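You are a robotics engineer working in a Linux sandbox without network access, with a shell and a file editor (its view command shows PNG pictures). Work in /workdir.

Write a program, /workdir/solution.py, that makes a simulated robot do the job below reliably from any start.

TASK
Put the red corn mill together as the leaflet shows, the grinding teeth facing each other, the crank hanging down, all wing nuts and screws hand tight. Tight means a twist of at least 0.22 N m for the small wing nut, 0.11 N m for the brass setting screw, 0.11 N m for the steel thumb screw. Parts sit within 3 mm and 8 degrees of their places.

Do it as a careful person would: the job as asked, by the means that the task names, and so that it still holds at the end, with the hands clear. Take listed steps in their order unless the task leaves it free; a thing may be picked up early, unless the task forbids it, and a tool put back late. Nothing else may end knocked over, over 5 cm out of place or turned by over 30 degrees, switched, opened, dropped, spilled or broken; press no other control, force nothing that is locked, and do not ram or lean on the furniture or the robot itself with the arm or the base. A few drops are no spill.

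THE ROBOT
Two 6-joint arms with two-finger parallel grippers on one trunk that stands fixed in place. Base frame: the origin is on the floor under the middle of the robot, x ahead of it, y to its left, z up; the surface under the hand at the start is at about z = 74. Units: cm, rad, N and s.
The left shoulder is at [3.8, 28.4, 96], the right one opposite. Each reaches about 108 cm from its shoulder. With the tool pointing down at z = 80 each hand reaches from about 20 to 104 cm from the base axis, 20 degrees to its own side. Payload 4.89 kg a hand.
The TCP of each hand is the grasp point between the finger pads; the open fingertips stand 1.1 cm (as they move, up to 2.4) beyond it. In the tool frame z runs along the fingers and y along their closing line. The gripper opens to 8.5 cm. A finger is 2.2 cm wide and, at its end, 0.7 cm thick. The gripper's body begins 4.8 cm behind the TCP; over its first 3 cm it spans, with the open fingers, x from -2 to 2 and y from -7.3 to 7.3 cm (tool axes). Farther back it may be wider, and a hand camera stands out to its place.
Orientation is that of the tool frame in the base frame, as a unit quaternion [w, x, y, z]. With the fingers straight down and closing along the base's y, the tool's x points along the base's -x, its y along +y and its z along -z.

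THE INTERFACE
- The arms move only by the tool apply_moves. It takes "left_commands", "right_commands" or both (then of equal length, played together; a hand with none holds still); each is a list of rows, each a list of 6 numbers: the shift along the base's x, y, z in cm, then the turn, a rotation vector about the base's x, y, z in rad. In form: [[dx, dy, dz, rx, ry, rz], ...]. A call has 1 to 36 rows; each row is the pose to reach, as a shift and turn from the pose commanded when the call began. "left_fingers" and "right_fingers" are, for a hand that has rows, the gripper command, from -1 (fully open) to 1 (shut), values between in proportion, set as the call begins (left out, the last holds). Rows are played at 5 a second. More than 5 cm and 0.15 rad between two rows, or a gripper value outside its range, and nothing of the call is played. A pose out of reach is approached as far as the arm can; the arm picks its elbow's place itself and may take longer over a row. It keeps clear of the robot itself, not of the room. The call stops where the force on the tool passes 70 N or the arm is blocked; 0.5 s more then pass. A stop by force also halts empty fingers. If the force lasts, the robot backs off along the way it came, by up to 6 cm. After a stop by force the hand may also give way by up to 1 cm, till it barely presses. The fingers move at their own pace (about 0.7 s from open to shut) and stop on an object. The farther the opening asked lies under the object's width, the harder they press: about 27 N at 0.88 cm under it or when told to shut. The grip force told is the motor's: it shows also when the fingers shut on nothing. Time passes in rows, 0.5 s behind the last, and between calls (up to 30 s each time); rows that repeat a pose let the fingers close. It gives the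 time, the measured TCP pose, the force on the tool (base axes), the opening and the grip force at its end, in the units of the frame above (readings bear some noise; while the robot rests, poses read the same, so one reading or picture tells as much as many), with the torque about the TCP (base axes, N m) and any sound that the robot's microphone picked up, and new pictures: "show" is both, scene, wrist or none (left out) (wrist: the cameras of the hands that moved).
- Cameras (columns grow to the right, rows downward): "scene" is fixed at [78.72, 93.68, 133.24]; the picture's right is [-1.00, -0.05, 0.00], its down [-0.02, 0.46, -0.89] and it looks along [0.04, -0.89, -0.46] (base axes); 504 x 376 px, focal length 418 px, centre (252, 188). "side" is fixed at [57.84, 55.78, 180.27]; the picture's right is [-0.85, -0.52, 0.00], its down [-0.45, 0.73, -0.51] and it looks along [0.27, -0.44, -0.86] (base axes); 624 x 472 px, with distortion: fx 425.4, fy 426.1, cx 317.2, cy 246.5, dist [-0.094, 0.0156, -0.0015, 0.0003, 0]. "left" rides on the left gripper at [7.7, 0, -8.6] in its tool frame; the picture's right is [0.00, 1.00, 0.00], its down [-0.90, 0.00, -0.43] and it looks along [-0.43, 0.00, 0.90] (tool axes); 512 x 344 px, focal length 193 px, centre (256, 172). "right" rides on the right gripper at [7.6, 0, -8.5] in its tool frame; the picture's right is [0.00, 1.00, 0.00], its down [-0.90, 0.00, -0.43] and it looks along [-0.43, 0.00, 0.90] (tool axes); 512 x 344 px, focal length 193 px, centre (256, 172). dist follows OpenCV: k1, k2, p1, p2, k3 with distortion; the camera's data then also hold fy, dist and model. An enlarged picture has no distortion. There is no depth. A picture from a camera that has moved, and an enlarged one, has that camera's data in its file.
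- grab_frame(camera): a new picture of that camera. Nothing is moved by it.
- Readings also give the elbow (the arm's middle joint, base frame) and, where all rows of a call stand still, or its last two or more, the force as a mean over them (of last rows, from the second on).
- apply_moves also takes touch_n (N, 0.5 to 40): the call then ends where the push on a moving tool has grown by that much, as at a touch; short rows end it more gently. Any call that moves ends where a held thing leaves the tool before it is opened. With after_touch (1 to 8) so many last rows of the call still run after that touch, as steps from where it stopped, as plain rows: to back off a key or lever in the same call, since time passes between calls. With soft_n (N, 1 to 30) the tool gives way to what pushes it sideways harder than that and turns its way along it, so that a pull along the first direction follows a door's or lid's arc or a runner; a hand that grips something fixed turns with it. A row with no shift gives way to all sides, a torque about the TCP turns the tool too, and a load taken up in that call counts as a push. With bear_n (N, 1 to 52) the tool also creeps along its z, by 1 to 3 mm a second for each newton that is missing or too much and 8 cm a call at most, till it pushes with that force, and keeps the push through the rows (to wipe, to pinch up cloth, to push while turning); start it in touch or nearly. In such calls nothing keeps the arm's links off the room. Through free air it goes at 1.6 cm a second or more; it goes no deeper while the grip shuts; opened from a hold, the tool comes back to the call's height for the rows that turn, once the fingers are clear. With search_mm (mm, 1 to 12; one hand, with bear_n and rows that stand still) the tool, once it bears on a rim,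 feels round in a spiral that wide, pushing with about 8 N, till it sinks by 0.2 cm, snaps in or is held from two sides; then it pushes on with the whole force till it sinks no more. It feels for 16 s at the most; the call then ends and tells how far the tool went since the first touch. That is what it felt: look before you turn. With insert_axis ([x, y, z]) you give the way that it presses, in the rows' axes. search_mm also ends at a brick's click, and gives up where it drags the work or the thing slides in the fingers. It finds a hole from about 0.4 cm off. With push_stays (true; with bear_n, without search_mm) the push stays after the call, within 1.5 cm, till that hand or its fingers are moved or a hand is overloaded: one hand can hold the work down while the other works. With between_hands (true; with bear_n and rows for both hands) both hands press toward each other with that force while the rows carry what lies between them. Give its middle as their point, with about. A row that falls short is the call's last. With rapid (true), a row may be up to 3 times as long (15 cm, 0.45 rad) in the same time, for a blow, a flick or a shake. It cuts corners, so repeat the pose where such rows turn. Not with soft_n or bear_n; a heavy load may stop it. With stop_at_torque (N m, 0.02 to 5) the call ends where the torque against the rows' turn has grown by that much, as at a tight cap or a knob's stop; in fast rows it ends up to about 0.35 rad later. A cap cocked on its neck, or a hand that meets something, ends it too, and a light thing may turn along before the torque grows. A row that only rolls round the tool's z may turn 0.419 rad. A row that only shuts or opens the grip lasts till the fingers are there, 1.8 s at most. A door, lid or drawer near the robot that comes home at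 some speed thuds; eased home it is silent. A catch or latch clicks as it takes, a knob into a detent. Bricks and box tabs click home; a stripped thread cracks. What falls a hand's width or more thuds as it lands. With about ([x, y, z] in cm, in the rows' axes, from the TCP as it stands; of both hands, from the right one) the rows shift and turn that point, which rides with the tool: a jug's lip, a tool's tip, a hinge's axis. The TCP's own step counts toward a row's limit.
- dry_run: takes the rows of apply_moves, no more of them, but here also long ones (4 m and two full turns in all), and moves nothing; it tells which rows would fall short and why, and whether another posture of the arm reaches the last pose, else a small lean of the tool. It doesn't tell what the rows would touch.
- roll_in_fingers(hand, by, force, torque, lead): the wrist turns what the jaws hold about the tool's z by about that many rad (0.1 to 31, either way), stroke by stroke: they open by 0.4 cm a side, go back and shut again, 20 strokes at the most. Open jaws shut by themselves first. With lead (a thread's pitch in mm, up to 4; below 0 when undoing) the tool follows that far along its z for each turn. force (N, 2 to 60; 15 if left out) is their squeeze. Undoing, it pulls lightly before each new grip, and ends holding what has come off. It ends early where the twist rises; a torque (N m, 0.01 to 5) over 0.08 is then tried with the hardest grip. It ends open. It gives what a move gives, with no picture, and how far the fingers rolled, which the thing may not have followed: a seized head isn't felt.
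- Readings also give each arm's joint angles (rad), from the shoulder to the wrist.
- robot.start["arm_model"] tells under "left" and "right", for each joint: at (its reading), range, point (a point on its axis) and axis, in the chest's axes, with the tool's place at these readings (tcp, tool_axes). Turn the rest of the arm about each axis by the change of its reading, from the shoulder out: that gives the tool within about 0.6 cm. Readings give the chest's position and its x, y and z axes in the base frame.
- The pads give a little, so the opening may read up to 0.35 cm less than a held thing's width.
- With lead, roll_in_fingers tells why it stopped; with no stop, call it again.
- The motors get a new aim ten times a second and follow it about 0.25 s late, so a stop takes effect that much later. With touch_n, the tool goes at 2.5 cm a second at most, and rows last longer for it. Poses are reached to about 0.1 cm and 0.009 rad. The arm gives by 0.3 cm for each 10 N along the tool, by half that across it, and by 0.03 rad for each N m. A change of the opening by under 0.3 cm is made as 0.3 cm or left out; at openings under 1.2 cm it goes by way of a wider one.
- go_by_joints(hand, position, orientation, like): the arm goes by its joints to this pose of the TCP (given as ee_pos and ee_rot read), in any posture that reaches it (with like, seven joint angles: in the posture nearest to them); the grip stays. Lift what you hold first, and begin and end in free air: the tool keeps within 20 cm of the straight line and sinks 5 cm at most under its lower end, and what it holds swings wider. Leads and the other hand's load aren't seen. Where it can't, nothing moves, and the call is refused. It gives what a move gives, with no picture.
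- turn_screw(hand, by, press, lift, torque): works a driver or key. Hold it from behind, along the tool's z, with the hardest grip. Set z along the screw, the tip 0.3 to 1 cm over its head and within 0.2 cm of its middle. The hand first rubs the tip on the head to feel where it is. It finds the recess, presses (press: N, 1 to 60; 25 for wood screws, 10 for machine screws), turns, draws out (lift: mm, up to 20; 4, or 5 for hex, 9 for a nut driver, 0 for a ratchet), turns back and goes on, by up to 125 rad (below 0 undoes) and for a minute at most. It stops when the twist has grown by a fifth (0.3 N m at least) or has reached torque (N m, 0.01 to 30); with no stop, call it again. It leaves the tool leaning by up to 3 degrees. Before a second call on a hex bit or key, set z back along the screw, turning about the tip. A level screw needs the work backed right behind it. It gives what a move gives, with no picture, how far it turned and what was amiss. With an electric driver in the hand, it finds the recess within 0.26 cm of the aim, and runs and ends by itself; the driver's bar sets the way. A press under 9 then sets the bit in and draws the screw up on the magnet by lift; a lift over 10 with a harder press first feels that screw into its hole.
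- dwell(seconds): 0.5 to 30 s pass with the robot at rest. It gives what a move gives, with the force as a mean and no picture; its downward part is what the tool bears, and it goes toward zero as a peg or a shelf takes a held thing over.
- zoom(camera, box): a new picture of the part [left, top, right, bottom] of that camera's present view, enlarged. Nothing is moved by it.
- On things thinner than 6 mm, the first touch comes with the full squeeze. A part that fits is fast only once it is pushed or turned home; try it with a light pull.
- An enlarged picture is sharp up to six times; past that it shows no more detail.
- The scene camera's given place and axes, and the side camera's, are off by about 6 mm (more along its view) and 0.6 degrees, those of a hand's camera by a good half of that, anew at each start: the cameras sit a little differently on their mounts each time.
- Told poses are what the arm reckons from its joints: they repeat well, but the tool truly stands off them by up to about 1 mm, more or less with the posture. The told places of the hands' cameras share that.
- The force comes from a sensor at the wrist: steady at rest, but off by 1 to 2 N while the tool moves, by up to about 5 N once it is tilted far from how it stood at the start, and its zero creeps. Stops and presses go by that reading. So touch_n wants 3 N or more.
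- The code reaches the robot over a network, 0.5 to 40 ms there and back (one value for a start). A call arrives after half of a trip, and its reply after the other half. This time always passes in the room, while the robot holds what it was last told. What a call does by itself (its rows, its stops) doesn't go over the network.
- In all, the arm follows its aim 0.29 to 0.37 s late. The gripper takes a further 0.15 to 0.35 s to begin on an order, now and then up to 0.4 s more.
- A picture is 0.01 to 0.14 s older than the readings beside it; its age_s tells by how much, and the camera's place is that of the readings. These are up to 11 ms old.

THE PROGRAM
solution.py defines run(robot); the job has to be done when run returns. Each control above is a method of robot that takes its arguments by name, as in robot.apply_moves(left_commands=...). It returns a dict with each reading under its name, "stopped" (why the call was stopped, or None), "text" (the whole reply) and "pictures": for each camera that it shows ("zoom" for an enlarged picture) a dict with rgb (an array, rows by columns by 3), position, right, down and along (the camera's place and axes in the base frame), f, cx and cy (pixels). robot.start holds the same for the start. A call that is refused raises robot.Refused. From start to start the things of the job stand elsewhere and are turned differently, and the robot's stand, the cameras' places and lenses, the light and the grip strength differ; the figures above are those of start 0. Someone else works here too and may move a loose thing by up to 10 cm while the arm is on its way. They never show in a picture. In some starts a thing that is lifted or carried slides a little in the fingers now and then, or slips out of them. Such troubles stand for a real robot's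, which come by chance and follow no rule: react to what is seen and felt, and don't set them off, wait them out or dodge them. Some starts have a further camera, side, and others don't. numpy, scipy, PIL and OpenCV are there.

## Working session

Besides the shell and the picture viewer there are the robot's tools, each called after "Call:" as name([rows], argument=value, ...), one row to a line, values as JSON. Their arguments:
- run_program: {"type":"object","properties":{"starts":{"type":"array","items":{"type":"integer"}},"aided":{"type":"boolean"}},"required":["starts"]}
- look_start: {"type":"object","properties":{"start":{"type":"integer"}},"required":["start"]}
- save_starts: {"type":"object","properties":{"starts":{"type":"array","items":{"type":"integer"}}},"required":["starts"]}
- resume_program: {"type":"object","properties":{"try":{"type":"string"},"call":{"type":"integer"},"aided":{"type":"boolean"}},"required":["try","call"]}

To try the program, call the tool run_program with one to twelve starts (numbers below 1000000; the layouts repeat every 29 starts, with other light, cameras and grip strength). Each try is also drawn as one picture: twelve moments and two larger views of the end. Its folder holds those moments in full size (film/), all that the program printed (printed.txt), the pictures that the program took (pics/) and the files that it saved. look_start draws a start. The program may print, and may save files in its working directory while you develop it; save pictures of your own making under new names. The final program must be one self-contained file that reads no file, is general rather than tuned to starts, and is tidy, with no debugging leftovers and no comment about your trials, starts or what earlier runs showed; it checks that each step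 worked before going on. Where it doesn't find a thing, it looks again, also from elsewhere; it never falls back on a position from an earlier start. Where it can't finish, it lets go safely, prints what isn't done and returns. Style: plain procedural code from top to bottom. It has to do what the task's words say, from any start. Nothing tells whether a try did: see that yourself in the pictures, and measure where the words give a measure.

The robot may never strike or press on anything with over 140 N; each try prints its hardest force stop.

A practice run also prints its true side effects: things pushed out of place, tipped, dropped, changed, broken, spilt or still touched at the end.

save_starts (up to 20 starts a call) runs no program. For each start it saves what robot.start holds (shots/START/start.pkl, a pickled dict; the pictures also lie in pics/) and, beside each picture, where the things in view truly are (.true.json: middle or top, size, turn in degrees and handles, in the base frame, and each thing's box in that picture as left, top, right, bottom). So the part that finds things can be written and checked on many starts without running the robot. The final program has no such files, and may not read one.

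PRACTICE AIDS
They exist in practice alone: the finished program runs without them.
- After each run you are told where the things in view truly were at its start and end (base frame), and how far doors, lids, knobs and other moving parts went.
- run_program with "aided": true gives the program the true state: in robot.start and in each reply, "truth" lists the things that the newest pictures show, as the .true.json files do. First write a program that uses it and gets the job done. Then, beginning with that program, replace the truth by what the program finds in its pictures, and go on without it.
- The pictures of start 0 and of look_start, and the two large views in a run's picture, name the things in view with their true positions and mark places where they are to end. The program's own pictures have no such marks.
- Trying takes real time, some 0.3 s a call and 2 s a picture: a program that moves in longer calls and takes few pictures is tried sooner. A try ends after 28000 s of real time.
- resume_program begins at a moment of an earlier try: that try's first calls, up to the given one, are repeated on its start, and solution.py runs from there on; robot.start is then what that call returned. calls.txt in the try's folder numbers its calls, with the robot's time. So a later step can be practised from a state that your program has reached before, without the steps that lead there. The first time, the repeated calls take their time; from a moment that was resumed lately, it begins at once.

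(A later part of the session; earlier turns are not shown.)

```bash
cd /workdir && cat src/f_find.py
```

```text
# ---------------------------------------------------------------- finding things

IN_REACH = vec(60, -45), vec(110, 45)  # the corners of the rectangle in which the hands could work on a mill
STATIONS = [((84, 6), (0.45, -0.3, -1), 58), ((92, 14), (0.2, -0.1, -1), 49)]  # the point seen, the way, how far


def table_corners():
    """The corners of the part of the table that is searched."""
    return where["mill"][:2, 3] + vec((-25.5, -58), (24.5, 48)) if "mill" in where else IN_REACH


@cache
def rests(name):
    """The poses in which a part can lie still on a flat top, and the one in which it is laid out."""
    middle = middle_of(name, shift())
    faces = ConvexHull(SHAPES[name]["triangles"].reshape(-1, 3) - middle).equations
    steady = ((-faces[:, :3] * faces[:, 3:]) @ faces[:, :3].T + faces[:, 3]).max(1) < 0.01
    alike = turns(PARTS[name]["axis"], 72) if name in NEARLY_ROUND else PARTS[name]["turns"]
    poses = [LAID_OUT[name]]
    for face in sorted(faces[steady], key=lambda face: -face[3]):
        T = inv(aim(middle - face[:3] * face[3], -face[:3], X + 0.6 * Y + 0.3 * Z))
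        if not any(abs(T[2, 3] - U[2, 3]) < 0.4 and (T @ turn)[2, :3] @ U[2, :3] > 0.97
                   for U in poses for turn in alike):
            poses.append(T)
    return poses


def turned_round(name, poses):
    """Resting poses in steps round the vertical."""
    return [turn @ T for T in poses
            for turn in turns(Z, 1 if name in NEARLY_ROUND and abs(T[2, :3] @ PARTS[name]["axis"]) > 0.99 else 36)]


@cache
def tumbled(name):
    """Poses in which a part is turned every which way and just touches a flat top."""
    poses = [pose(turn=turn) for turn in Rotation.random(500, random_state=0).as_rotvec()]
    return [moved(T, -apply(T, SHAPES[name]["points"])[:, 2].min() * Z) for T in poses]


def coarseness(name):
    return np.clip(radius_of(name) / 11, 0.25, 0.9)


def candidates(name, poses, pictures, low, high, heights=(0, 1)):
    """The likeliest poses of a thing that rests in one of some ways over a rectangle of the table, best first."""
    step, count = coarseness(name), np.ceil((high - low) / 26.1)
    cell = (high - low) / count
    changes = np.concatenate([np.pad(grid(-cell / 2, cell / 2, step), ((0, 0), (0, 4))) + (0, 0, z, 0, 0, 0)
                              for z in heights]).astype(np.float32)
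    options = []
    for middle in low + (grid((0, 0), count - 1, 1) + 0.5) * cell:
        for rest in poses:
            T = moved(rest, (*middle - middle_of(name, rest)[:2], link["table"]))
            scores = np.mean([match(picture, name, T, shift(), changes, step) for picture in pictures], 0)
            for _ in range(3):
                best = scores.argmax()
                options.append((scores[best], moved(T, changes[best, :3])))
                scores[np.abs(changes[:, 0] - changes[best, 0]) + np.abs(changes[:, 1] - changes[best, 1]) < 2.5] = -1
    return [T for _, T in sorted(options, key=lambda option: -option[0])]


def near(name, poses, pictures, place, fineness):
    """The likeliest poses of a part that rests in one of some ways round a place, on the table or on other things."""
    reach_out, height = 2.5 + radius_of(name) / 5, place[2] - link["table"]
    lowest = max(height - radius_of(name) - 1, 0) * (height > 8)
    heights = np.arange(lowest, max(height, 2) + 0.5, max(fineness, coarseness(name)))
    return candidates(name, poses, pictures, place[:2] - reach_out, place[:2] + reach_out, heights)


def best_fits(name, guesses, pictures, tilt=0.02, count=8):
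    """Measures the first few guesses that differ and are not where other things are. The best fit comes first."""
    step, tried, fits = coarseness(name), [], []
    others = [points_of(thing) for thing in where if thing in (*SEATS, "mill") and thing != name]
    taken = cKDTree(np.concatenate([np.zeros((1, 3)), *others]))
    for T in guesses:
        free = np.mean(taken.query(apply(T, SHAPES[name]["points"]), distance_upper_bound=1)[0] < 0.35) < 0.2
        if free and all(distance(T, U) > 1.5 * step or angle(T, U) > 0.3 for U in tried):
            tried.append(T)
            spread = (step / 2, step / 2, step / 2 + tilt, tilt, tilt, max(tilt, 0.06))
            fits.append(measure(name, T, pictures, spread, pose(middle_of(name, T))))
            if len(fits) == count:
                break
    return sorted(fits, key=lambda fit: -fit[2])


def spot(name, poses, pictures):
    return best_fits(name, candidates(name, turned_round(name, poses), pictures, *table_corners()), pictures)


def overview(station):
    """Pictures of the table from both hands, which stand at a pair of stations with their fingers open."""
    point, direction, away = station
    for hand, side in SIDE.items():
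        point_here = vec(point[0], point[1] * side, link["table"])
        go_to_any(hand, (T for farther in (0, -5, 5) for T in view_poses(
            hand, point_here, vec(*direction) * (1, side, 1), away + farther, [-X, side * Y, -side * Y])))
        set_fingers(hand, 8.5)
    return [panorama(hand) for hand in hands]


def note_known(picture, earlier):
    """Notes what is known in a picture: the parts, the hands, and all that an earlier one from its place shows."""
    view, image = inv(eye(picture)), np.zeros_like(picture["image"])
    if earlier:
        corners = [(x, y, link["table"] + 1) for x in (70, 95) for y in (-20, 20)]
        at = [np.float32(pixels(p, apply(inv(eye(p)), corners))) for p in (earlier, picture)]
        image = cv2.warpPerspective(earlier["image"], cv2.getPerspectiveTransform(*at), image.shape[1::-1])
    covered = np.zeros(image.shape[:2], np.uint8)
    for form, seen in picture["grippers"] + [(SHAPES[name], view @ where[name]) for name in SEATS if name in where]:
        for triangle in pixels(picture, apply(seen, form["triangles"])):
            cv2.fillConvexPoly(covered, np.int32(triangle), 1)
    covered = cv2.dilate(covered, np.ones((15, 15))) > 0
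    image[covered] = picture["image"][covered]
    picture["known"] = image


def fresh_places(name, pictures, count):
    """The places on the table and on the mill at which the pictures agree in showing unknown edges, best first."""
    on_table = np.pad(grid(*table_corners(), 0.7), ((0, 0), (0, 1)), constant_values=link["table"] + 1.5)
    mill = np.concatenate([points_of(thing)[::4] for thing in where if thing in (*SEATS, "mill")])
    places = np.r_[on_table, mill[mill[:, 2] > link["table"] + 15] + Z]
    scores = np.zeros(len(places))
    for picture in pictures:
        maps, scale = edge_maps(picture, 4)
        blur = min(radius_of(name), 5) * picture["f"] * scale / 90
        fresh = cv2.GaussianBlur(np.maximum(maps.max(0) / 64 - 0.25, 0), (0, 0), blur)
        at = np.float32(pixels(picture, apply(inv(eye(picture)), places)) * scale + 1)
        scores += np.sqrt(cv2.remap(fresh, at[None], None, cv2.INTER_LINEAR)[0])
    for _ in range(count):
        place = places[scores.argmax()]
        scores[np.linalg.norm(places - place, axis=1) < 2.5 + radius_of(name) / 2] = -1
        yield place


def suspects(name):
    """Looks over the whole table, and yields poses of unknown things that are like a part, the most like it first."""
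    pictures = [picture for station in STATIONS for picture in overview(station)]
    for picture, earlier in zip(pictures, link.get("first pictures", [None] * len(pictures))):
        note_known(picture, earlier)
    fits = []
    for place in fresh_places(name, pictures, 16):
        guesses = near(name, turned_round(name, rests(name)), pictures, place, 1)
        fits += best_fits(name, guesses, pictures, 0.04, 2)[:1]
    yield from [T for T, _, _ in sorted(fits, key=lambda fit: -fit[2])[:6]]


def with_teeth_in_front(picture, T):
    """The ring's pose, turned over if need be: on the face with the teeth the brightness flickers."""
    front = (eye(picture) - T)[:3, 3] @ T[:3, 1] > 0
    circle = np.array([apply(turn, (3.4, 0.69 * front, 0)) for turn in turns(Y, 400)])
    at = pixels(picture, apply(inv(eye(picture)) @ T, circle))
    light = cv2.remap(picture["image"][..., 0], np.float32(at[None]), None, cv2.INTER_LINEAR)[0]
    flicker = np.percentile(np.abs(light[4:] - light[:-4]) / (light[4:] + light[:-4] + 6), 40)
    return T if (flicker > 0.032) == front else T @ shift(y=0.69) @ spin(Z, np.pi)


def evidence(picture, name, T):
    """How much more of a thing's outline is found in a picture than missed."""
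    seen = inv(eye(picture)) @ T
    points, directions = outline(picture, SHAPES[name], seen, blockers(picture, name), gap=1.5)
    if not len(points):
        return 0
    offset, strength = edge_offsets(picture, *edge_frames(picture, seen, points, directions), 3)
    return np.sum(strength / (strength + 3) * np.exp(-(offset / 1.5) ** 2) - 0.35)


def best_turn(name, T, pictures, expected):
    """A part's pose, turned about its axis or over till the details fit best; in doubt, as expected."""
    singles = [measure(name, T, [picture], [0.05] * 3 + [0.01] * 3)[0] for picture in pictures]

    def merit(turn):
        likely = 15 * np.exp(50 * ((T @ turn)[:3, 2] @ expected[:3, 2] - 1))
        return likely + sum(evidence(picture, name, U @ turn) for picture, U in zip(pictures, singles))

    if name == "thimble":
        return T @ max([shift(), shift(z=1.62) @ spin(X, np.pi)], key=merit)
    return T if name in ROUND else T @ max(turns(PARTS[name]["axis"], 72), key=merit)


def closest_fit(name, guesses, pictures):
    """How clearly a part shows in close pictures near one of some guesses, and its pose."""
    fits = best_fits(name, guesses, pictures, 0.08, 16)
    fits = best_fits(name, [best_turn(name, fit[0], pictures, guesses[0]) for fit in fits[:3]], pictures, 0.03)
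    if not fits:
        return 0, None
    T = best_turn(name, max(fits, key=lambda fit: np.mean(fit[1]) + fit[2])[0], pictures, guesses[0])
    T, found, score = measure(name, T, pictures, [0.05] * 3 + [0.012] * 3)
    return np.mean(found) + score, with_teeth_in_front(pictures[0], T) if name == "ring" else T


def inspect(name, T):
    """Looks closely at where a part may be. Gives how clearly it shows there, and how it lies."""
    where[name] = T
    at_mill = near_its_seat(name)
    hand = PARTS[name]["hand"] if at_mill else "left" if T[1, 3] > 0 else "right"
    face = 1.5 * T[:3, :3] @ PARTS[name]["axis"] * (name in ("ring", "disc", "thimble"))
    margin = 1 + radius_of(name) / 6
    guesses = [T] + [moved(nearest_seat(name), way_out(name) * way)
                     for way in np.arange(0, PARTS[name]["standoff"], 0.5) if at_mill]
    try:
        park(other(hand))
        pictures = [look_at(hand, name, 0 * Z, face, margin)]
        pictures.append(look_at(hand, name, 1.3 * eye(pictures[0])[:3, 2], face, margin))
    except NoWay:
        return 0, None
    finally:
        del where[name]
    best = closest_fit(name, sorted(guesses, key=lambda U: distance(U, T)), pictures)
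    for poses in (turned_round(name, rests(name)), tumbled(name)):
        if best[0] < 1.2:
            guesses = [T, *near(name, poses, pictures, middle_of(name, T), 1 / 3)]
            best = max(best, closest_fit(name, guesses, pictures), key=lambda fit: fit[0])
    return best


def find(name, likely):
    """Inspects some likely poses of a part and then other places, till it shows clearly; else the best fit counts."""
    where.pop(name, None)
    best = 0.75, None
    for T in chain(likely, suspects(name)):
        best = max(best, inspect(name, T), key=lambda fit: fit[0])
        if best[0] > np.interp(radius_of(name), (2, 6), (1.2, 1.05)):
            break
    if best[1] is None:
        raise Setback(f"the {name} is not to be seen")
    where[name] = best[1]
    x, y, z = apply(inv(where["mill"]), points_of(name)).T
    where["backdrop"] = where["mill"] @ shift(x=np.max((x - 8 - (z + 16.5) * 0.55) * (y > -8), initial=0))


def place_mill(T):
    where.update(mill=T, board=T, backdrop=T)
    link["table"] = T[2, 3] - 16.5


def calibrate(pictures):
    """Works out the mill's pose, and how the cameras truly sit on the hands, from how the mill shows in pictures."""
    mill, points = where["mill"], SHAPES["mill"]["points"]
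    points = points[points[:, 2] > -4][::40]
    for picture in pictures:
        if "mill" not in picture:
            T, found, _ = measure("mill", mill, [picture], [0.5] * 3 + [0.015] * 3, mill @ shift(y=-4))
            picture["mill"] = pixels(picture, apply(inv(eye(picture)) @ T, points)) if found[0] > 0.55 else None
    pictures = [picture for picture in pictures if picture["mill"] is not None]
    spread = np.r_[2, 2, 2, 0.01, 0.01, 0.1, ([0.35] * 3 + [0.006] * 3) * 2, [0.04] * 3 * len(pictures)]

    def misfit(x):
        lenses = {"left": nudge(x[6:12]), "right": nudge(x[12:18])}
        errors = [pixels(p, apply(inv(moved(p["told"], sag) @ lenses[p["hand"]]) @ mill @ nudge(x), points)) - p["mill"]
                  for p, sag in zip(pictures, x[18:].reshape(-1, 3))]
        return np.r_[np.ravel(errors), x / spread]

    x = least_squares(misfit, 0 * spread, x_scale=spread).x
    hands["left"]["lens"], hands["right"]["lens"] = nudge(x[6:12]), nudge(x[12:18])
    place_mill(mill @ nudge(x))
    return [picture["hand"] for picture in pictures]


def find_mill(pictures):
    """Finds the mill in pictures of the table, and checks the cameras against it."""
    for picture in pictures:
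        fits = spot("mill", [shift(z=16.5)], [picture])
        if fits and fits[0][2] > 0.25:
            break
    else:
        raise Setback("the mill is not to be seen")
    place_mill(fits[0][0])
    calibrate(pictures)
    views, body = list(pictures), points_of("mill")
    sights = [((0.8, -0.5, -0.8), -Y), ((0.1, -0.35, -1), -X), ((0.25, -1, -0.55), Y), ((0.5, -0.7, -0.55), Z)]
    for hand, side in SIDE.items():
        for direction, up in np.array(sights) * (1, side, 1):
            outward = unit((where["mill"] - shoulder(hand))[:3, 3])
            go_to_any(hand, (T for lean in (0, 0.4, 0.8, 1.6) for away in (24, 28, 33) for T in view_poses(
                hand, apply(where["mill"], (0, -4, 1)), direction + lean * outward, away, [up, Z, -X])))
            views.append(snapshot(hand, body[body[:, 2] > where["mill"][2, 3] - 4]))
        park(hand)
    if min(map(calibrate(views).count, hands)) < 3:
        raise Setback("the mill does not show clearly")


def note_holder(name):
    """A part that stands as it does in its holder tells where that holder is."""
    level = np.abs((where[name] - moved(LAID_OUT[name], (link["table"] + 1) * Z))[2]).max() < 0.4
    if level and name + " holder" in SHAPES:
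        where[name + " holder"] = where[name]


def survey():
    """Finds the mill and all its parts, and keeps the pictures to compare later ones with."""
    where.clear()
    high, near_by = (overview(station) for station in STATIONS)
    find_mill(high)
    for name, rest in LAID_OUT.items():
        fits = spot(name, [rest], high)
        if fits and fits[0][2] > 0.25:
            where[name] = fits[0][0]
            note_holder(name)
    for name, rest in LAID_OUT.items():
        if name not in where:
            find(name, [T for T, _, _ in spot(name, [rest], high + near_by)[:3]])
        elif name == "ring":
            find(name, [where[name]])
        note_holder(name)
    link["first pictures"] = [{**picture, "maps": {}} for picture in high + near_by]
```

```bash
cd /workdir && cat src/g_handle.py
```

```text
# ---------------------------------------------------------------- taking, handing over and letting go

def opening_for(thickness, slack=1.4):
    return float(np.clip(thickness + slack, 1 + slack, 8.5))


def in_easy_reach(hand, *poses):
    """Whether a hand gets to some tool poses without stretching its elbow."""
    return all(q is not None and q[2] > 0.33 for q in (reach(hand, T) for T in poses))


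def ways_in(name, grip, thickness):
    """How its hand can seat a part in some grip, best first: whether with ease, how well, and the tool's poses."""
    part, hand, out = PARTS[name], PARTS[name]["hand"], way_out(name)
    around, options = surroundings(hand, [name], alone=True), []
    if name in THREADS:
        options = [(in_easy_reach(hand, *sweep), score, sweep)
                   for score, sweep in strokes(name, seat_of(name), grip, FIRST_TURN, thickness + part["slack"])]
    for rank, turn in enumerate(part["turns"] if name not in THREADS else ()):
        home = seat_of(name) @ turn @ grip
        ends = [moved(home, out * way) for way in (max(part["depth"], 0) + 0.2, part["standoff"] + 1)]
        score = min(4.2 if name in ROUND else 2, *(comfort(hand, T, thickness, around) for T in ends))
        if score > -1:
            options.append((score > 0 and in_easy_reach(hand, *ends), score - 0.001 * rank, [home, back(home, 6)]))
    return sorted(options, key=lambda option: option[:2], reverse=True)


def choose_hand(name):
    """Leaves a part to its usual hand, unless only the other one can seat it with ease."""
    for _ in hands:
        easy = any(way[0] for grip in PARTS[name]["grips"] for way in ways_in(name, *grip))
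        if easy and (name not in THREADS or best_stroke(name)):
            return
        PARTS[name]["hand"] = other(PARTS[name]["hand"])


@cache
def final_grips(name):
    """The grips in which a part can be put on: the tool's pose in the part's frame, the thickness, and a merit."""
    return [(turn @ T, thickness, -0.1 * rank - 1.5 * (not way[0]))
            for rank, (T, thickness) in enumerate(PARTS[name]["grips"])
            for way in ways_in(name, T, thickness)[:1] for turn in PARTS[name]["turns"]]


@cache
def spare_grips(name):
    """All the grips round a part's pinches in which only the pads touch it."""
    points, grips = SHAPES[name]["points"], []
    for point, closing, thickness in PARTS[name]["pinches"]:
        frame = aim(point, closing, PARTS[name]["axis"] + 0.001 * vec(*point)) @ spin(X, np.pi / 2)
        states = [(0, thickness + 0.25)] + [(way, opening_for(thickness)) for way in (0, 2, 5)]
        for turn in (a @ b for a in turns(Y, 24) for b in turns(Z, 2)):
            for depth in (0.2, 0.5, 0.9):
                T = frame @ turn @ shift(z=depth - fingertip(thickness))
                if all(gripper_gaps(back(T, way), opening, points).min() > 0.02 for way, opening in states):
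                    merit = 0.8 * depth - 0.1 * np.linalg.norm(point - points.mean(0))
                    grips += [(alike @ T, thickness, merit) for alike in PARTS[name]["turns"]]
    return grips


def rough_grips(name):
    """Grips on any bit of a resting part that has two opposite sides; they only do to move it to a better place."""
    points, grips = SHAPES[name]["points"], []
    for lean, around, rolled in product((0, 0.35, 0.7, 1), turns(Z, 8), turns(Z, 12)):
        frame = inv(where[name]) @ pose(middle_of(name, where[name])) @ around @ spin(X, np.pi - lean) @ rolled
        x, y, z = apply(inv(frame), points).T
        for middle, depth in product(np.linspace(x.min(), x.max(), 5), (0.5, 0.9, 1.4)):
            strip = np.abs(x - middle) < 1.1
            tips = z[strip].min(initial=99) + depth
            held = strip & (z < tips)
            firm = held & (z < tips - 0.25) & (np.abs(x - middle) < 0.9)
            if firm.any() and np.ptp(y[held]) < min(np.ptp(y[firm]) + 0.1, 7.5):
                sides = [np.c_[x, z][held & (np.abs(y - end) < 0.1)].mean(0) for end in (y[held].min(), y[held].max())]
                thickness, skew = np.ptp(y[held]), np.linalg.norm(sides[0] - sides[1])
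                if thickness > 0.3 and skew < 0.5 * thickness:
                    T = frame @ shift(middle, y[held].min() + thickness / 2, tips - fingertip(thickness))
                    grips.append((T, thickness, 0.5 * depth - skew - 0.2 * abs(middle)))
    return grips


def fit_together(a, b):
    """Whether two grippers can hold a part at once, and either can come and go while the other holds it."""
    def clear(held, T, opening):
        one, two = (held[0], round(held[1], 1)), (T, round(opening, 1))
        return all(gripper_gaps(*u, apply(v[0], gripper_shape(v[1])["points"])).min() > 0.15
                   for u, v in ((one, two), (two, one)))

    return a[0][:3, 2] @ b[0][:3, 2] < 0.3 and clear(a, *b[:2]) and all(
        clear(held, back(T, way), opening_for(thickness))
        for way in (0, 2.5, 5) for held, (T, thickness, _) in ((a, b), (b, a)))


def leads_to(grips):
    """A test for whether the other hand can take over from a grip in one of some grips."""
    return lambda grip: any(fit_together(grip, then) for then in grips)


@cache
def passing_grips(name):
    """Some of the spare grips from which the other hand can take over in a final grip."""
    grips = spare_grips(name)
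    some = np.random.default_rng(0).permutation(len(grips))[:200]
    return list(filter(leads_to(final_grips(name)), (grips[k] for k in some)))


def choices(name):
    """The ways of taking a part, the most direct first: the hand, its grips, a test for them, and their tries.

    A grip with tries left will do to put the part on; at 0 or -1 it is handed over, and below that put down."""
    own = PARTS[name]["hand"]
    return [(own, final_grips(name), bool, 2),
            (other(own), spare_grips(name), leads_to(final_grips(name)), 0),
            (own, spare_grips(name), lambda grip: leads_to(passing_grips(name))(grip), 0)]


def least_comfort(hand, states, around):
    """The least comfort of some (tool pose, opening) pairs; it gives up at the first that will not do."""
    least = np.inf
    for T, opening in states:
        least = min(least, comfort(hand, T, opening, around))
        if least < 0.5:
            return -np.inf
    return least


def on_its_way(name):
    """Whether a part is between its standoff and its seat."""
    before, beside, askew = off_seat(name)
    return -0.6 < before < PARTS[name]["standoff"] + 0.2 and beside < 0.9 and askew < 0.5


def best_grasp(name, hand, grips, useful, slack):
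    """The grip that suits best for taking a part from where it rests, or None. None is tried more than twice."""
    around, options = surroundings(hand, [name], alone=True), []
    away = way_out(name) if on_its_way(name) else Z
    for grip in sorted(grips, key=lambda grip: (where[name] @ grip[0])[:3, 2] @ away - grip[2]):
        T, opening = where[name] @ grip[0], opening_for(grip[1], slack)
        states = [(T, grip[1]), (T, opening), (back(T, 2), opening), (back(T, 5), opening)]
        score = least_comfort(hand, [*states, (moved(T, 2 * away), grip[1])], around) if T[2, 2] < 0.2 else -np.inf
        if score > 0 and sum(distance(T, U) < 1.2 and angle(T, U) < 0.3 for U in link["tried"]) < 2 and useful(grip):
            options.append((score + grip[2], grip))
            if len(options) == 40:
                break
    return max(options, key=lambda option: option[0], default=(0, None))[1]


def plan_pick(name):
    """The hand that takes a part from where it rests, its grip, how far it opens, and the tries that the grip gets."""
    def straddles(grip):
        return gripper_gaps(grip[0], grip[1] + 0.5, SHAPES[name]["points"]).min() > 0

    makeshift = ((hand, spare_grips(name) + rough_grips(name), straddles, -2) for hand in hands)
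    for hand, grips, useful, tries in chain(choices(name), makeshift):
        for slack in (1.4, 0.6):
            grip = best_grasp(name, hand, grips, useful, slack)
            if grip:
                return hand, grip, opening_for(grip[1], slack), tries
    raise Setback(f"there is no room to take the {name}")


def see_lying(name, pictures, doubt):
    """Measures a resting part; it has to show in the newest picture."""
    spread = (doubt, doubt, 0.08, 0.015, 0.015, 0.05)
    T, found, _ = measure(name, where[name], pictures, spread, pose(middle_of(name, where[name])))
    if found[-1] < 0.3:
        raise Setback(f"the {name} is not where it was")
    where[name] = T


def close_on(hand, name, grip, tries):
    opening = width(hand)
    set_fingers(hand, 0)
    if width(hand) < 0.18 or (abs(width(hand) - grip[1]) > 0.35 and tries >= 0):
        set_fingers(hand, opening)
        raise Setback(f"the {name} is not between the fingers")
    hands[hand].update(load=name, grip=inv(grip[0]), tries=tries)


def let_go(hand, opening, way=5):
    hands[hand]["load"] = None
    glide(hand, [tool(hand)])
    set_fingers(hand, opening)
    go(hand, back(tool(hand), way), speed=1.5)


def pick_up(name):
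    """Takes a part from where it rests, with whichever hand can. Gives that hand."""
    hand, grip, opening, tries = plan_pick(name)
    park(other(hand))
    set_fingers(hand, opening)
    lens = back(where[name] @ grip[0], 5) @ hands[hand]["mount"]
    pictures = [look_at(hand, name, unit((where[name] - lens)[:3, 3]))]
    see_lying(name, pictures, 0.25)
    travel(hand, back(where[name] @ grip[0], 5))
    pictures.append(snapshot(hand, points_of(name)))
    see_lying(name, pictures, 0.15)
    link["tried"].append(where[name] @ grip[0])
    glide(hand, link["tried"][-1:], speed=0.5, touch_n=8)
    short = (inv(hands[hand]["goal"]) @ link["tried"][-1])[2, 3]
    if distance(tool(hand), link["tried"][-1]) > 0.5:
        raise Setback(f"the {hand} hand meets something on its way to the {name}")
    see_lying(name, [snapshot(hand, points_of(name))], 0.03)
    close_on(hand, name, (back(grip[0], short), grip[1]), tries)
    withdraw(hand)
    return hand


def withdraw(hand):
    """Takes a load that has just been gripped off what it rests on; if it holds fast, it is let go."""
    name, start = hands[hand]["load"], tool(hand)
    if on_its_way(name):
        target = moved(start, way_out(name) * (PARTS[name]["standoff"] + 0.5 - off_seat(name)[0]))
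        if glide(hand, [target], speed=0.5, touch_n=25):
            let_go(hand, opening_for(width(hand)))
            raise Setback(f"the {name} does not come off")
    else:
        free = comfort(hand, moved(start, 4 * Z), width(hand), surroundings(hand)) > 2
        go(hand, moved(start, (4 if free else 2) * Z), speed=1)


def see_grip(hand, pictures, doubt):
    """Measures where a load truly is; the last picture is its own hand's. Tells whether it sits as it did."""
    name = hands[hand]["load"]
    true_tool = pictures[-1]["told"] @ inv(hands[hand]["mount"])
    guess, tips = true_tool @ hands[hand]["grip"], true_tool @ shift(z=1.5)
    fits = [measure(name, guess, pictures, (doubt, 0.1, doubt, 0.02, doubt / 4, 0.02), tips)]
    if np.mean(fits[0][1]) < 0.66:
        slides = [tips @ pose((0, 0, z), a * Y) @ inv(tips) @ guess for z in (0, 1) for a in np.linspace(-1, 1, 9)]
        fits += [measure(name, T, pictures, (0.4, 0.1, 0.4, 0.03, 0.08, 0.03), tips) for T in slides]
    T, found, _ = max(fits, key=lambda fit: np.mean(fit[1]) + fit[2] + 0.04 * (fit is fits[0]))
    if np.mean(found) < 0.45:
        raise Setback(f"the {name} does not show between the fingers")
    where[name] = T = best_turn(name, T, pictures, T) if name == "thimble" else T
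    slid = np.linalg.norm(apply(T @ inv(guess), tips[:3, 3]) - tips[:3, 3]) > 0.15 or angle(T, guess) > 0.06
    if slid:
        hands[hand]["grip"] = inv(true_tool) @ T
    return not slid


def best_meeting(giver, held, grip):
    """The pose of a load at which the other hand takes it over most easily in some grip, and how easily."""
    name, taker = hands[giver]["load"], other(giver)
    line = (held[0] - grip[0])[:3, 2] * SIDE[giver]
    centred = inv(aim((held[0] + grip[0])[:3, 3] / 2, line, X + 0.6 * Y + 0.3 * Z))
    arounds = {hand: surroundings(hand, [name], alone=True) for hand in hands}
    best = -np.inf, None
    for rank, offset in enumerate(((-12, 0, 8), (-15, 0, 13), (-21, 0, 20))):
        for turn in (spin(Z, a) @ BACKWARD @ turn for a in (0, 0.45, -0.45) for turn in turns(Z, 12)):
            T = pose(where["mill"][:3, 3] + offset) @ turn @ centred
            score = 4.1 - 0.5 * rank
            for hand, (U, _, _) in ((taker, grip), (giver, held)):
                if score > best[0]:
                    states = [(back(T @ U, way), 8.5) for way in (0, 15, 7)]
                    score = min(score, least_comfort(hand, states, arounds[hand]))
            if score > best[0]:
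                around = surroundings(taker, [name], [T @ held[0]], alone=True)
                room = clearance(giver, reach(giver, T @ held[0]), held[1], arounds[giver], load_points(giver))
                if room > 2 and comfort(taker, back(T @ grip[0], 15), 8.5, around) > 2:
                    best = score, T
    return best


def plan_hand_over(giver):
    """Where the other hand takes over a load, in which grip, and the tries that this grip gets. None if it cannot."""
    name = hands[giver]["load"]
    held = inv(hands[giver]["grip"]), width(giver), 0
    for hand, grips, useful, tries in choices(name):
        options = []
        for grip in sorted(grips, key=lambda grip: 0.5 * held[0][:3, 2] @ grip[0][:3, 2] - grip[2]):
            if hand != giver and fit_together(held, grip) and useful(grip):
                score, T = best_meeting(giver, held, grip)
                options.append((score + grip[2], T, grip, tries))
                if score > 4 or len(options) == 12:
                    break
        if any(option[1] is not None for option in options):
            return max(options, key=lambda option: option[0])[1:]
    return None


def hand_over(giver, meeting, grip, tries):
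    """Passes a load to the other hand."""
    name, taker = hands[giver]["load"], other(giver)
    park(taker)
    travel(giver, meeting @ inv(hands[giver]["grip"]))
    set_fingers(taker, opening_for(grip[1]))
    travel(taker, back(where[name] @ grip[0], 15))
    for way, doubt in ((9, 0.35), (4, 0.15)):
        go(taker, back(where[name] @ grip[0], way), speed=1.5)
        see_grip(giver, [snapshot(hand, points_of(name)) for hand in (taker, giver)], doubt)
        if not fit_together((inv(hands[giver]["grip"]), width(giver), 0), grip):
            raise Setback(f"the {name} has slid in the fingers")
    go(taker, where[name] @ grip[0], speed=0.5, touch_n=8)
    close_on(taker, name, grip, tries)
    let_go(giver, opening_for(width(giver)), 15)
    park(giver)


def put_down(hand):
    """Lowers a load onto a free part of the table and lets go of it."""
    around, load = surroundings(hand, alone=True), load_points(hand)
    heights = around[0].data[:, 2] - link["table"]
    uneven = cKDTree(around[0].data[(heights > 1.3) | (np.abs(heights - 0.5) < 0.3), :2])
    options = []
    for T in (tool(hand), parking(hand)):
        points = apply(T, load)
        for place in where["mill"][:2, 3] + grid((-15, -30), (5, 35), 2.5):
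            offset = np.r_[place - points[:, :2].mean(0), link["table"] + 4 - points[:, 2].min()]
            if least_comfort(hand, [(moved(T, offset - way * Z), 5) for way in (0, 2.5)], around) > 0:
                room = min(uneven.query(points[:, :2] + offset[:2])[0].min(), 6)
                options.append((room - np.linalg.norm(place - (80, 15 * SIDE[hand])) / 10, moved(T, offset)))
    if not options:
        raise Setback(f"there is no room to put down the {hands[hand]['load']}")
    target = max(options, key=lambda option: option[0])[1]
    park(other(hand))
    travel(hand, target)
    glide(hand, [moved(target, -4.5 * Z)], speed=0.4, touch_n=5)
    let_go(hand, opening_for(width(hand)))


def holder():
    """The hand that holds a part, or None."""
    return next((hand for hand in hands if hands[hand]["load"]), None)


def bring_into_grip(name):
    """Gets a part into the hand that puts it on, in a grip that will do: if need be by way of the other hand."""
    for _ in range(5):
        hand = holder() or pick_up(name)
        if hands[hand]["tries"] > 0:
            return
        plan = hands[hand]["tries"] > -2 and plan_hand_over(hand)
        if plan:
            hand_over(hand, *plan)
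        else:
            put_down(hand)
            find(name, [where[name]])
    raise Setback(f"the {name} does not come into a grip that will do")
```

```bash
cd /workdir && cat src/h_fit.py src/i_screw.py src/x_run.py
```

```text
# ---------------------------------------------------------------- putting parts on

def watch(hand, name, later):
    """Takes the free hand to where its camera looks at a part's seat, clear of the other hand's later poses."""
    side = -SIDE[hand]
    point = seat_of(name)[:3, 3] + 2 * side * Y
    directions = vec((0.15, 0.35, -1), (0.4, 0.45, -1), (0.7, 0.6, -1), (0.3, 0.9, -1), (0.4, 1, -0.6), (0.2, 1, -0.3))
    go_to_any(hand, (T for direction in directions * (1, side, 1) for away in (25, 29)
                     for T in view_poses(hand, point, direction, away, [side * Y, -X, X, Z])), later)


def registered(hand, name):
    """A picture of a part at the mill, with the camera's pose corrected by how the part's carrier shows in it."""
    carrier, seat = CARRIERS.get(name, "mill"), seat_of(name)
    body = points_of(carrier)
    gaps = np.linalg.norm(body - seat[:3, 3], axis=1)
    picture = snapshot(hand, np.r_[points_of(name), body[gaps < gaps.min() + 3.5]])
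    seen = measure(carrier, where[carrier], [picture], [0.06] * 3 + [0.001] * 3, seat)[0]
    picture["told"] = where[carrier] @ inv(seen) @ picture["told"]
    return picture


def both_views(name):
    hand = PARTS[name]["hand"]
    return [registered(other(hand), name), registered(hand, name)]


def look_again(name):
    """Measures a part that has been let go at the mill. Gives how far its hand truly stands off its told place."""
    hand, pictures = PARTS[name]["hand"], both_views(name)
    spread = (0.15, 0.15, 0.15, *(0.03 + 0.04 * np.abs(PARTS[name]["axis"])))
    T, found, _ = measure(name, where[name], pictures, spread)
    if max(found) < 0.45:
        raise Setback(f"the {name} does not show on the mill")
    where[name] = T
    return (pictures[1]["told"] @ inv(hands[hand]["mount"]) - tool(hand))[:3, 3]


def line_up(name):
    """Brings the held part before its seat. Gives the tool's pose with the part seated."""
    hand, standoff, out = PARTS[name]["hand"], PARTS[name]["standoff"], way_out(name)
    for _ in range(4):
        ways = ways_in(name, inv(hands[hand]["grip"]), width(hand))
        if not ways:
            raise Setback(f"there is no room to put on the {name} as it is held")
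        poses = ways[0][2]
        seat = poses[0] @ hands[hand]["grip"]
        travel(hand, moved(poses[0], out * (standoff + 1)))
        watch(other(hand), name, poses)
        for doubt in (0.35, 0.15):
            if not see_grip(hand, both_views(name), doubt):
                break
            to_seat = pose((seat - where[name])[:3, 3]) if name in THREADS else seat @ inv(where[name])
            home = to_seat @ hands[hand]["goal"]
            go(hand, moved(home, out * standoff), speed=1)
        else:
            return home
    raise Setback(f"the {name} keeps sliding in the fingers")


def feel_way_in(hand, out):
    """Lets a held part that has met a rim feel round in a small spiral till it sinks in."""
    play(hand, [hands[hand]["goal"]] * 2, bear_n=8, search_mm=4, insert_axis=(-out).tolist())
    hands[hand]["goal"] = tool(hand)


def push_to(hand, home, out, depth, force=10, short=0.25):
    """Pushes along the way in, down to a depth before home (below zero: beyond it) or till something resists.

    It may end short by so much."""
    def stuck():
        return (tool(hand) - home)[:3, 3] @ out > max(depth, 0) + short

    glide(hand, [moved(home, out * depth)], speed=force / 30, touch_n=force)
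    if stuck() and hands[hand]["load"]:
        feel_way_in(hand, out)
    if stuck():
        raise Setback(f"the {hand} hand meets resistance too early")


def set_on(name):
    """Takes the held part as far toward its seat as its grip allows, and lets go of it."""
    part, out = PARTS[name], way_out(name)
    hand, home = part["hand"], line_up(name)
    if name in THREADS:
        start_thread(name, home)
    elif name == "auger":
        push_to(hand, home, out, 12, 15)
        see_grip(hand, both_views(name), 0.15)
        push_to(hand, nearest_seat(name) @ inv(where[name]) @ hands[hand]["goal"], out, part["depth"], 15)
    else:
        push_to(hand, home, out, part["depth"])
    let_go(hand, width(hand) + part["slack"], 3 if name == "yoke" or name in THREADS else 5)


def first_in_reach(name, grips):
    """The first of some grips on a seated part that its hand reaches easily."""
    return max(grips, key=lambda grip: in_easy_reach(PARTS[name]["hand"], seat_of(name) @ grip[0]))


def push_auger_home():
    """A new grip on the auger's square takes it the rest of the way."""
    hand, out = PARTS["auger"]["hand"], way_out("auger")
    look_again("auger")
    grip = first_in_reach("auger", leaning((0, 1.85, 0), 0.9, X, (-35, -45, -55, -20), (Y,), 1.6))
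    home, before = seat_of("auger") @ grip[0], off_seat("auger")[0]
    grip = inv(nearest_seat("auger")) @ home, grip[1]
    set_fingers(hand, 3.2)
    travel(hand, back(where["auger"] @ grip[0], 4))
    go(hand, where["auger"] @ grip[0], speed=0.5, touch_n=8)
    close_on(hand, "auger", grip, 0)
    home = moved(home, np.cross(out, np.cross((where["auger"] - seat_of("auger"))[:3, 3], out)))
    go(hand, moved(home, out * before), speed=0.5)
    push_to(hand, home, out, -0.5, 15)
    let_go(hand, 3)


def push_yoke_home():
    """There is no room for a finger behind a seated yoke, so the back of a finger pushes it the last bit."""
    hand, out = PARTS["yoke"]["hand"], way_out("yoke")
    press = seat_of("yoke") @ first_in_reach("yoke", leaning((0, 2.12, 0), 0.3, Y, (-20, -30, -40), (-X,), 0))[0]
    set_fingers(hand, 0)
    travel(hand, back(moved(press, out * 1.8), 3))
    go(hand, moved(press, out * 1.8), speed=1)
    push_to(hand, press, out, -0.4)
    go(hand, moved(press, out), back(moved(press, out), 5), speed=1)
    where["yoke"] = nearest_seat("yoke")


# ---------------------------------------------------------------- nuts and screws

FIRST_TURN = 1.2  # rad, before the fingers first let go


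def twist(name):
    """The torque with which a screw's hand turns it in."""
    hand = PARTS[name]["hand"]
    lever = (tool(hand) - where[name])[:3, 3] / 100
    return (readings[hand + "_torque"] + np.cross(lever, readings[hand + "_force"])) @ way_out(name)


def screwed(grip, by, advance=0.0):
    """How the tool moves, in its own frame, to turn a screw in that it holds in some grip."""
    return inv(grip) @ pose((0, 0, -advance), (0, 0, -by)) @ grip


def roll(hand, grip, by, step, pitch=0.0, **options):
    """Turns the tool about a screw's axis in rows of about that step, and follows the thread."""
    angles = np.linspace(0, by, int(np.ceil(abs(by) / step - 1e-6)) + 1)[1:]
    return play(hand, [hands[hand]["goal"] @ screwed(grip, a, pitch * a / (2 * np.pi)) for a in angles], **options)


def strokes(name, frame, grip, length, opening):
    """Strokes of some length about a frame's z: how well each suits, and the tool's poses through it."""
    hand = PARTS[name]["hand"]
    around, options = surroundings(hand, [name], alone=True), []
    for first in turns(Z, 24):
        start = frame @ first @ grip
        sweep = [moved(start @ screwed(grip, a), way * frame[:3, 2]) for way in (0, 4) for a in np.linspace(0, length, 9)]
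        score = least_comfort(hand, [(T, opening) for T in sweep], around)
        if score > 0 and np.abs(np.diff([reach(hand, T)[5] for T in sweep[:9]])).max() < 1:
            options.append((score + 0.2 * start[0, 0], sweep[::2]))
    return options


def best_stroke(name):
    """The tool's poses through the easiest stroke of half a turn and a bit more on a seated screw, or None.

    Where the wrist and the elbow would be nearly straight, the tool leans a little about the wings."""
    seat, (grip, thickness), options = seat_of(name), PARTS[name]["grips"][0], []
    wings = shift(z=grip[2, 3] - fingertip(thickness) + 0.3)
    for dip in (0, 0.03, 0.045, 0.06, 0.08, *np.arange(0.11, 0.27, 0.03)):
        frame = aim((seat @ wings)[:3, 3], seat[:3, 2] + (min(0.08 - dip, 0), 0, dip), X) @ inv(wings)
        if dip < 0.1 or not options:
            options += [(score - 6 * dip, sweep)
                        for score, sweep in strokes(name, frame, grip, np.pi + 0.5, THREADS[name][2])]
    return max(options, key=lambda option: option[0], default=(0, None))[1]


def start_thread(name, home):
    """Sets a held screw square on its thread and starts it; a light pull tells whether it has caught."""
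    hand, out = PARTS[name]["hand"], way_out(name)
    glide(hand, [moved(home, 0.85 * out)], speed=0.2, touch_n=5)
    push_to(hand, home, out, 0.3, 5, 0.75)
    if hands[hand]["tries"] < 2:
        feel_way_in(hand, out)
    roll(hand, inv(hands[hand]["grip"]), FIRST_TURN, 0.08, THREADS[name][0] + 0.5, stop_at_torque=0.3)
    turned = tool(hand)
    glide(hand, [moved(turned, 0.5 * out)], speed=0.2, touch_n=5)
    if distance(tool(hand), turned) > 0.35:
        raise Setback(f"the {name} has not caught its thread")
    glide(hand, [turned], speed=0.3)


def turn_firmly(name, grip, enough):
    """Turns on in small steps. Tells whether the twist gets to be enough, or so much that it prises the fingers."""
    hand = PARTS[name]["hand"]
    shut = width(hand)
    for _ in range(13):
        play(hand, [hands[hand]["goal"] @ screwed(grip, 0.03)] * 2)
        if twist(name) > enough or width(hand) > shut + 0.15:
            return True
    return False


def tighten(name, snug=False):
    """Turns a winged nut or screw by half turns till it is snug, and then on to about twice the tight twist."""
    hand, (pitch, tight, opening) = PARTS[name]["hand"], THREADS[name]
    grip, thickness = PARTS[name]["grips"][0]
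    sweep = best_stroke(name)
    if not sweep:
        raise Setback(f"there is no room to turn the {name}")
    leans = sweep[0][:3, 2] @ way_out(name) > -np.cos(0.1)  # then the wings need play between the fingers
    watch(other(hand), name, sweep)
    sag = look_again(name)
    start = moved(sweep[0], way_out(name) * off_seat(name)[0] - sag)
    wings = start[:3, :2].T @ where[name][:3, 0]
    done = max(0, (np.arctan2(wings[1], wings[0]) + 0.15) % np.pi - 0.15)
    set_fingers(hand, opening)
    travel(hand, back(start @ screwed(grip, done), 3))
    go(hand, start @ screwed(grip, done), speed=0.5, touch_n=8)
    for _ in range(24):
        if done > np.pi - 0.02:
            roll(hand, grip, -np.pi, np.pi / 8)
            done -= np.pi
        idle, before = twist(name), hands[hand]["goal"]
        gap = 0.3 * (leans and not snug)
        set_fingers(hand, gap and thickness + gap)
        if abs(width(hand) - thickness - gap) > 0.3:
            raise Setback(f"the fingers miss the wings of the {name}")
        resisted = (turn_firmly(name, grip, idle + 2.2 * tight) if snug
                    else roll(hand, grip, np.pi - done, 0.13, pitch, stop_at_torque=0.4 * tight + 0.06))
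        loaded = twist(name)
        set_fingers(hand, opening)
        felt, done = loaded - twist(name), done + angle(before, hands[hand]["goal"])
        if snug and resisted and felt > 1.5 * tight:
            where[name] = aim(seat_of(name)[:3, 3], way_out(name), tool(hand)[:3, 0])
            go(hand, back(tool(hand), 4), speed=1.5)
            print(f"the {name} takes a twist of {felt:.2f} N m")
            return
        snug = bool(resisted) or (snug and felt > 0.5 * tight)
    raise Setback(f"the {name} does not get tight")


# ---------------------------------------------------------------- the job

def is_set_on(name):
    """Whether a part rests on the mill at least as far in as it is taken in its first grip."""
    before, beside, askew = off_seat(name)
    far = 0.95 if name in THREADS else {"auger": 8.5, "yoke": 1.25}.get(name, 0.27)
    return -0.3 < before < far and beside < 0.27 + 0.06 * before and askew < (0.8 if name == "auger" else 0.15)


def find_again(name):
    """Looks for a part that is not as it should be: first where it was last, unless that was in mid-air."""
    resting = name in where and (near_its_seat(name) or points_of(name)[:, 2].min() < link["table"] + 6)
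    find(name, [where[name]] if resting else [])


def assemble(name, again):
    """Takes a part from wherever it is to its seat, and checks that it is there."""
    if not again:
        choose_hand(name)
    elif not holder():
        find_again(name)
    if holder() or not is_set_on(name):
        bring_into_grip(name)
        set_on(name)
    if name in THREADS:
        tighten(name)
    elif name == "auger":
        push_auger_home()
    elif name == "yoke":
        push_yoke_home()
    look_again(name)
    before, beside, askew = off_seat(name)
    if (abs(before) if name in THREADS else np.hypot(before, beside)) > 0.27 or askew > 0.13:
        raise Setback(f"the {name} is not home")
    if name == "second wing nut":  # it draws the yoke straight, which eases the first one
        tighten("first wing nut", snug=True)
    where["backdrop"] = where["mill"]


def recover():
    """After a setback: gets empty hands clear, and takes a load off the mill."""
    call("dwell", seconds=1.5)
    for hand, state in hands.items():
        state["goal"] = tool(hand)
        if width(hand) < 0.12:
            state["load"] = None
        if not state["load"] and clearance(hand, joints(hand), width(hand), surroundings(hand)) < 1:
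            if readings[hand + "_finger_force"] > 5 and width(hand) > 0.12:
                set_fingers(hand, opening_for(width(hand)))
            glide(hand, [back(tool(hand), 7)], speed=1, touch_n=15)
    hand = holder()
    if hand:
        hands[hand]["tries"] -= 1
        if on_its_way(hands[hand]["load"]):
            withdraw(hand)


def persist(step, tries):
    """Does a step till it works, recovering after each setback. Tells whether it has worked."""
    for attempt in range(tries):
        try:
            if attempt:
                recover()
            step(attempt > 0)
            return True
        except Setback as trouble:
            print(f"setback: {trouble}")
    return False


def clear_away(_):
    if holder():
        put_down(holder())
    for hand in hands:
        park(hand)


def connect(robot):
    link.update(robot=robot, table=74.0, tried=[])
    readings.update(robot.start)
    for hand in SIDE:
        mount = inv(tool(hand)) @ told_pose(robot.start["pictures"][hand])
        hands[hand] = {"goal": tool(hand), "mount": mount, "lens": shift(), "load": None}


def run(robot):
    connect(robot)
    left_to_do = list(SEATS)
    if persist(lambda _: survey(), 2):
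        while left_to_do and persist(lambda again: assemble(left_to_do[0], again), 10):
            left_to_do.pop(0)
    if left_to_do:
        persist(lambda _: recover(), 1)
    persist(clear_away, 3)
    print("not put on: " + ", ".join(left_to_do) if left_to_do else "the mill is put together")
```

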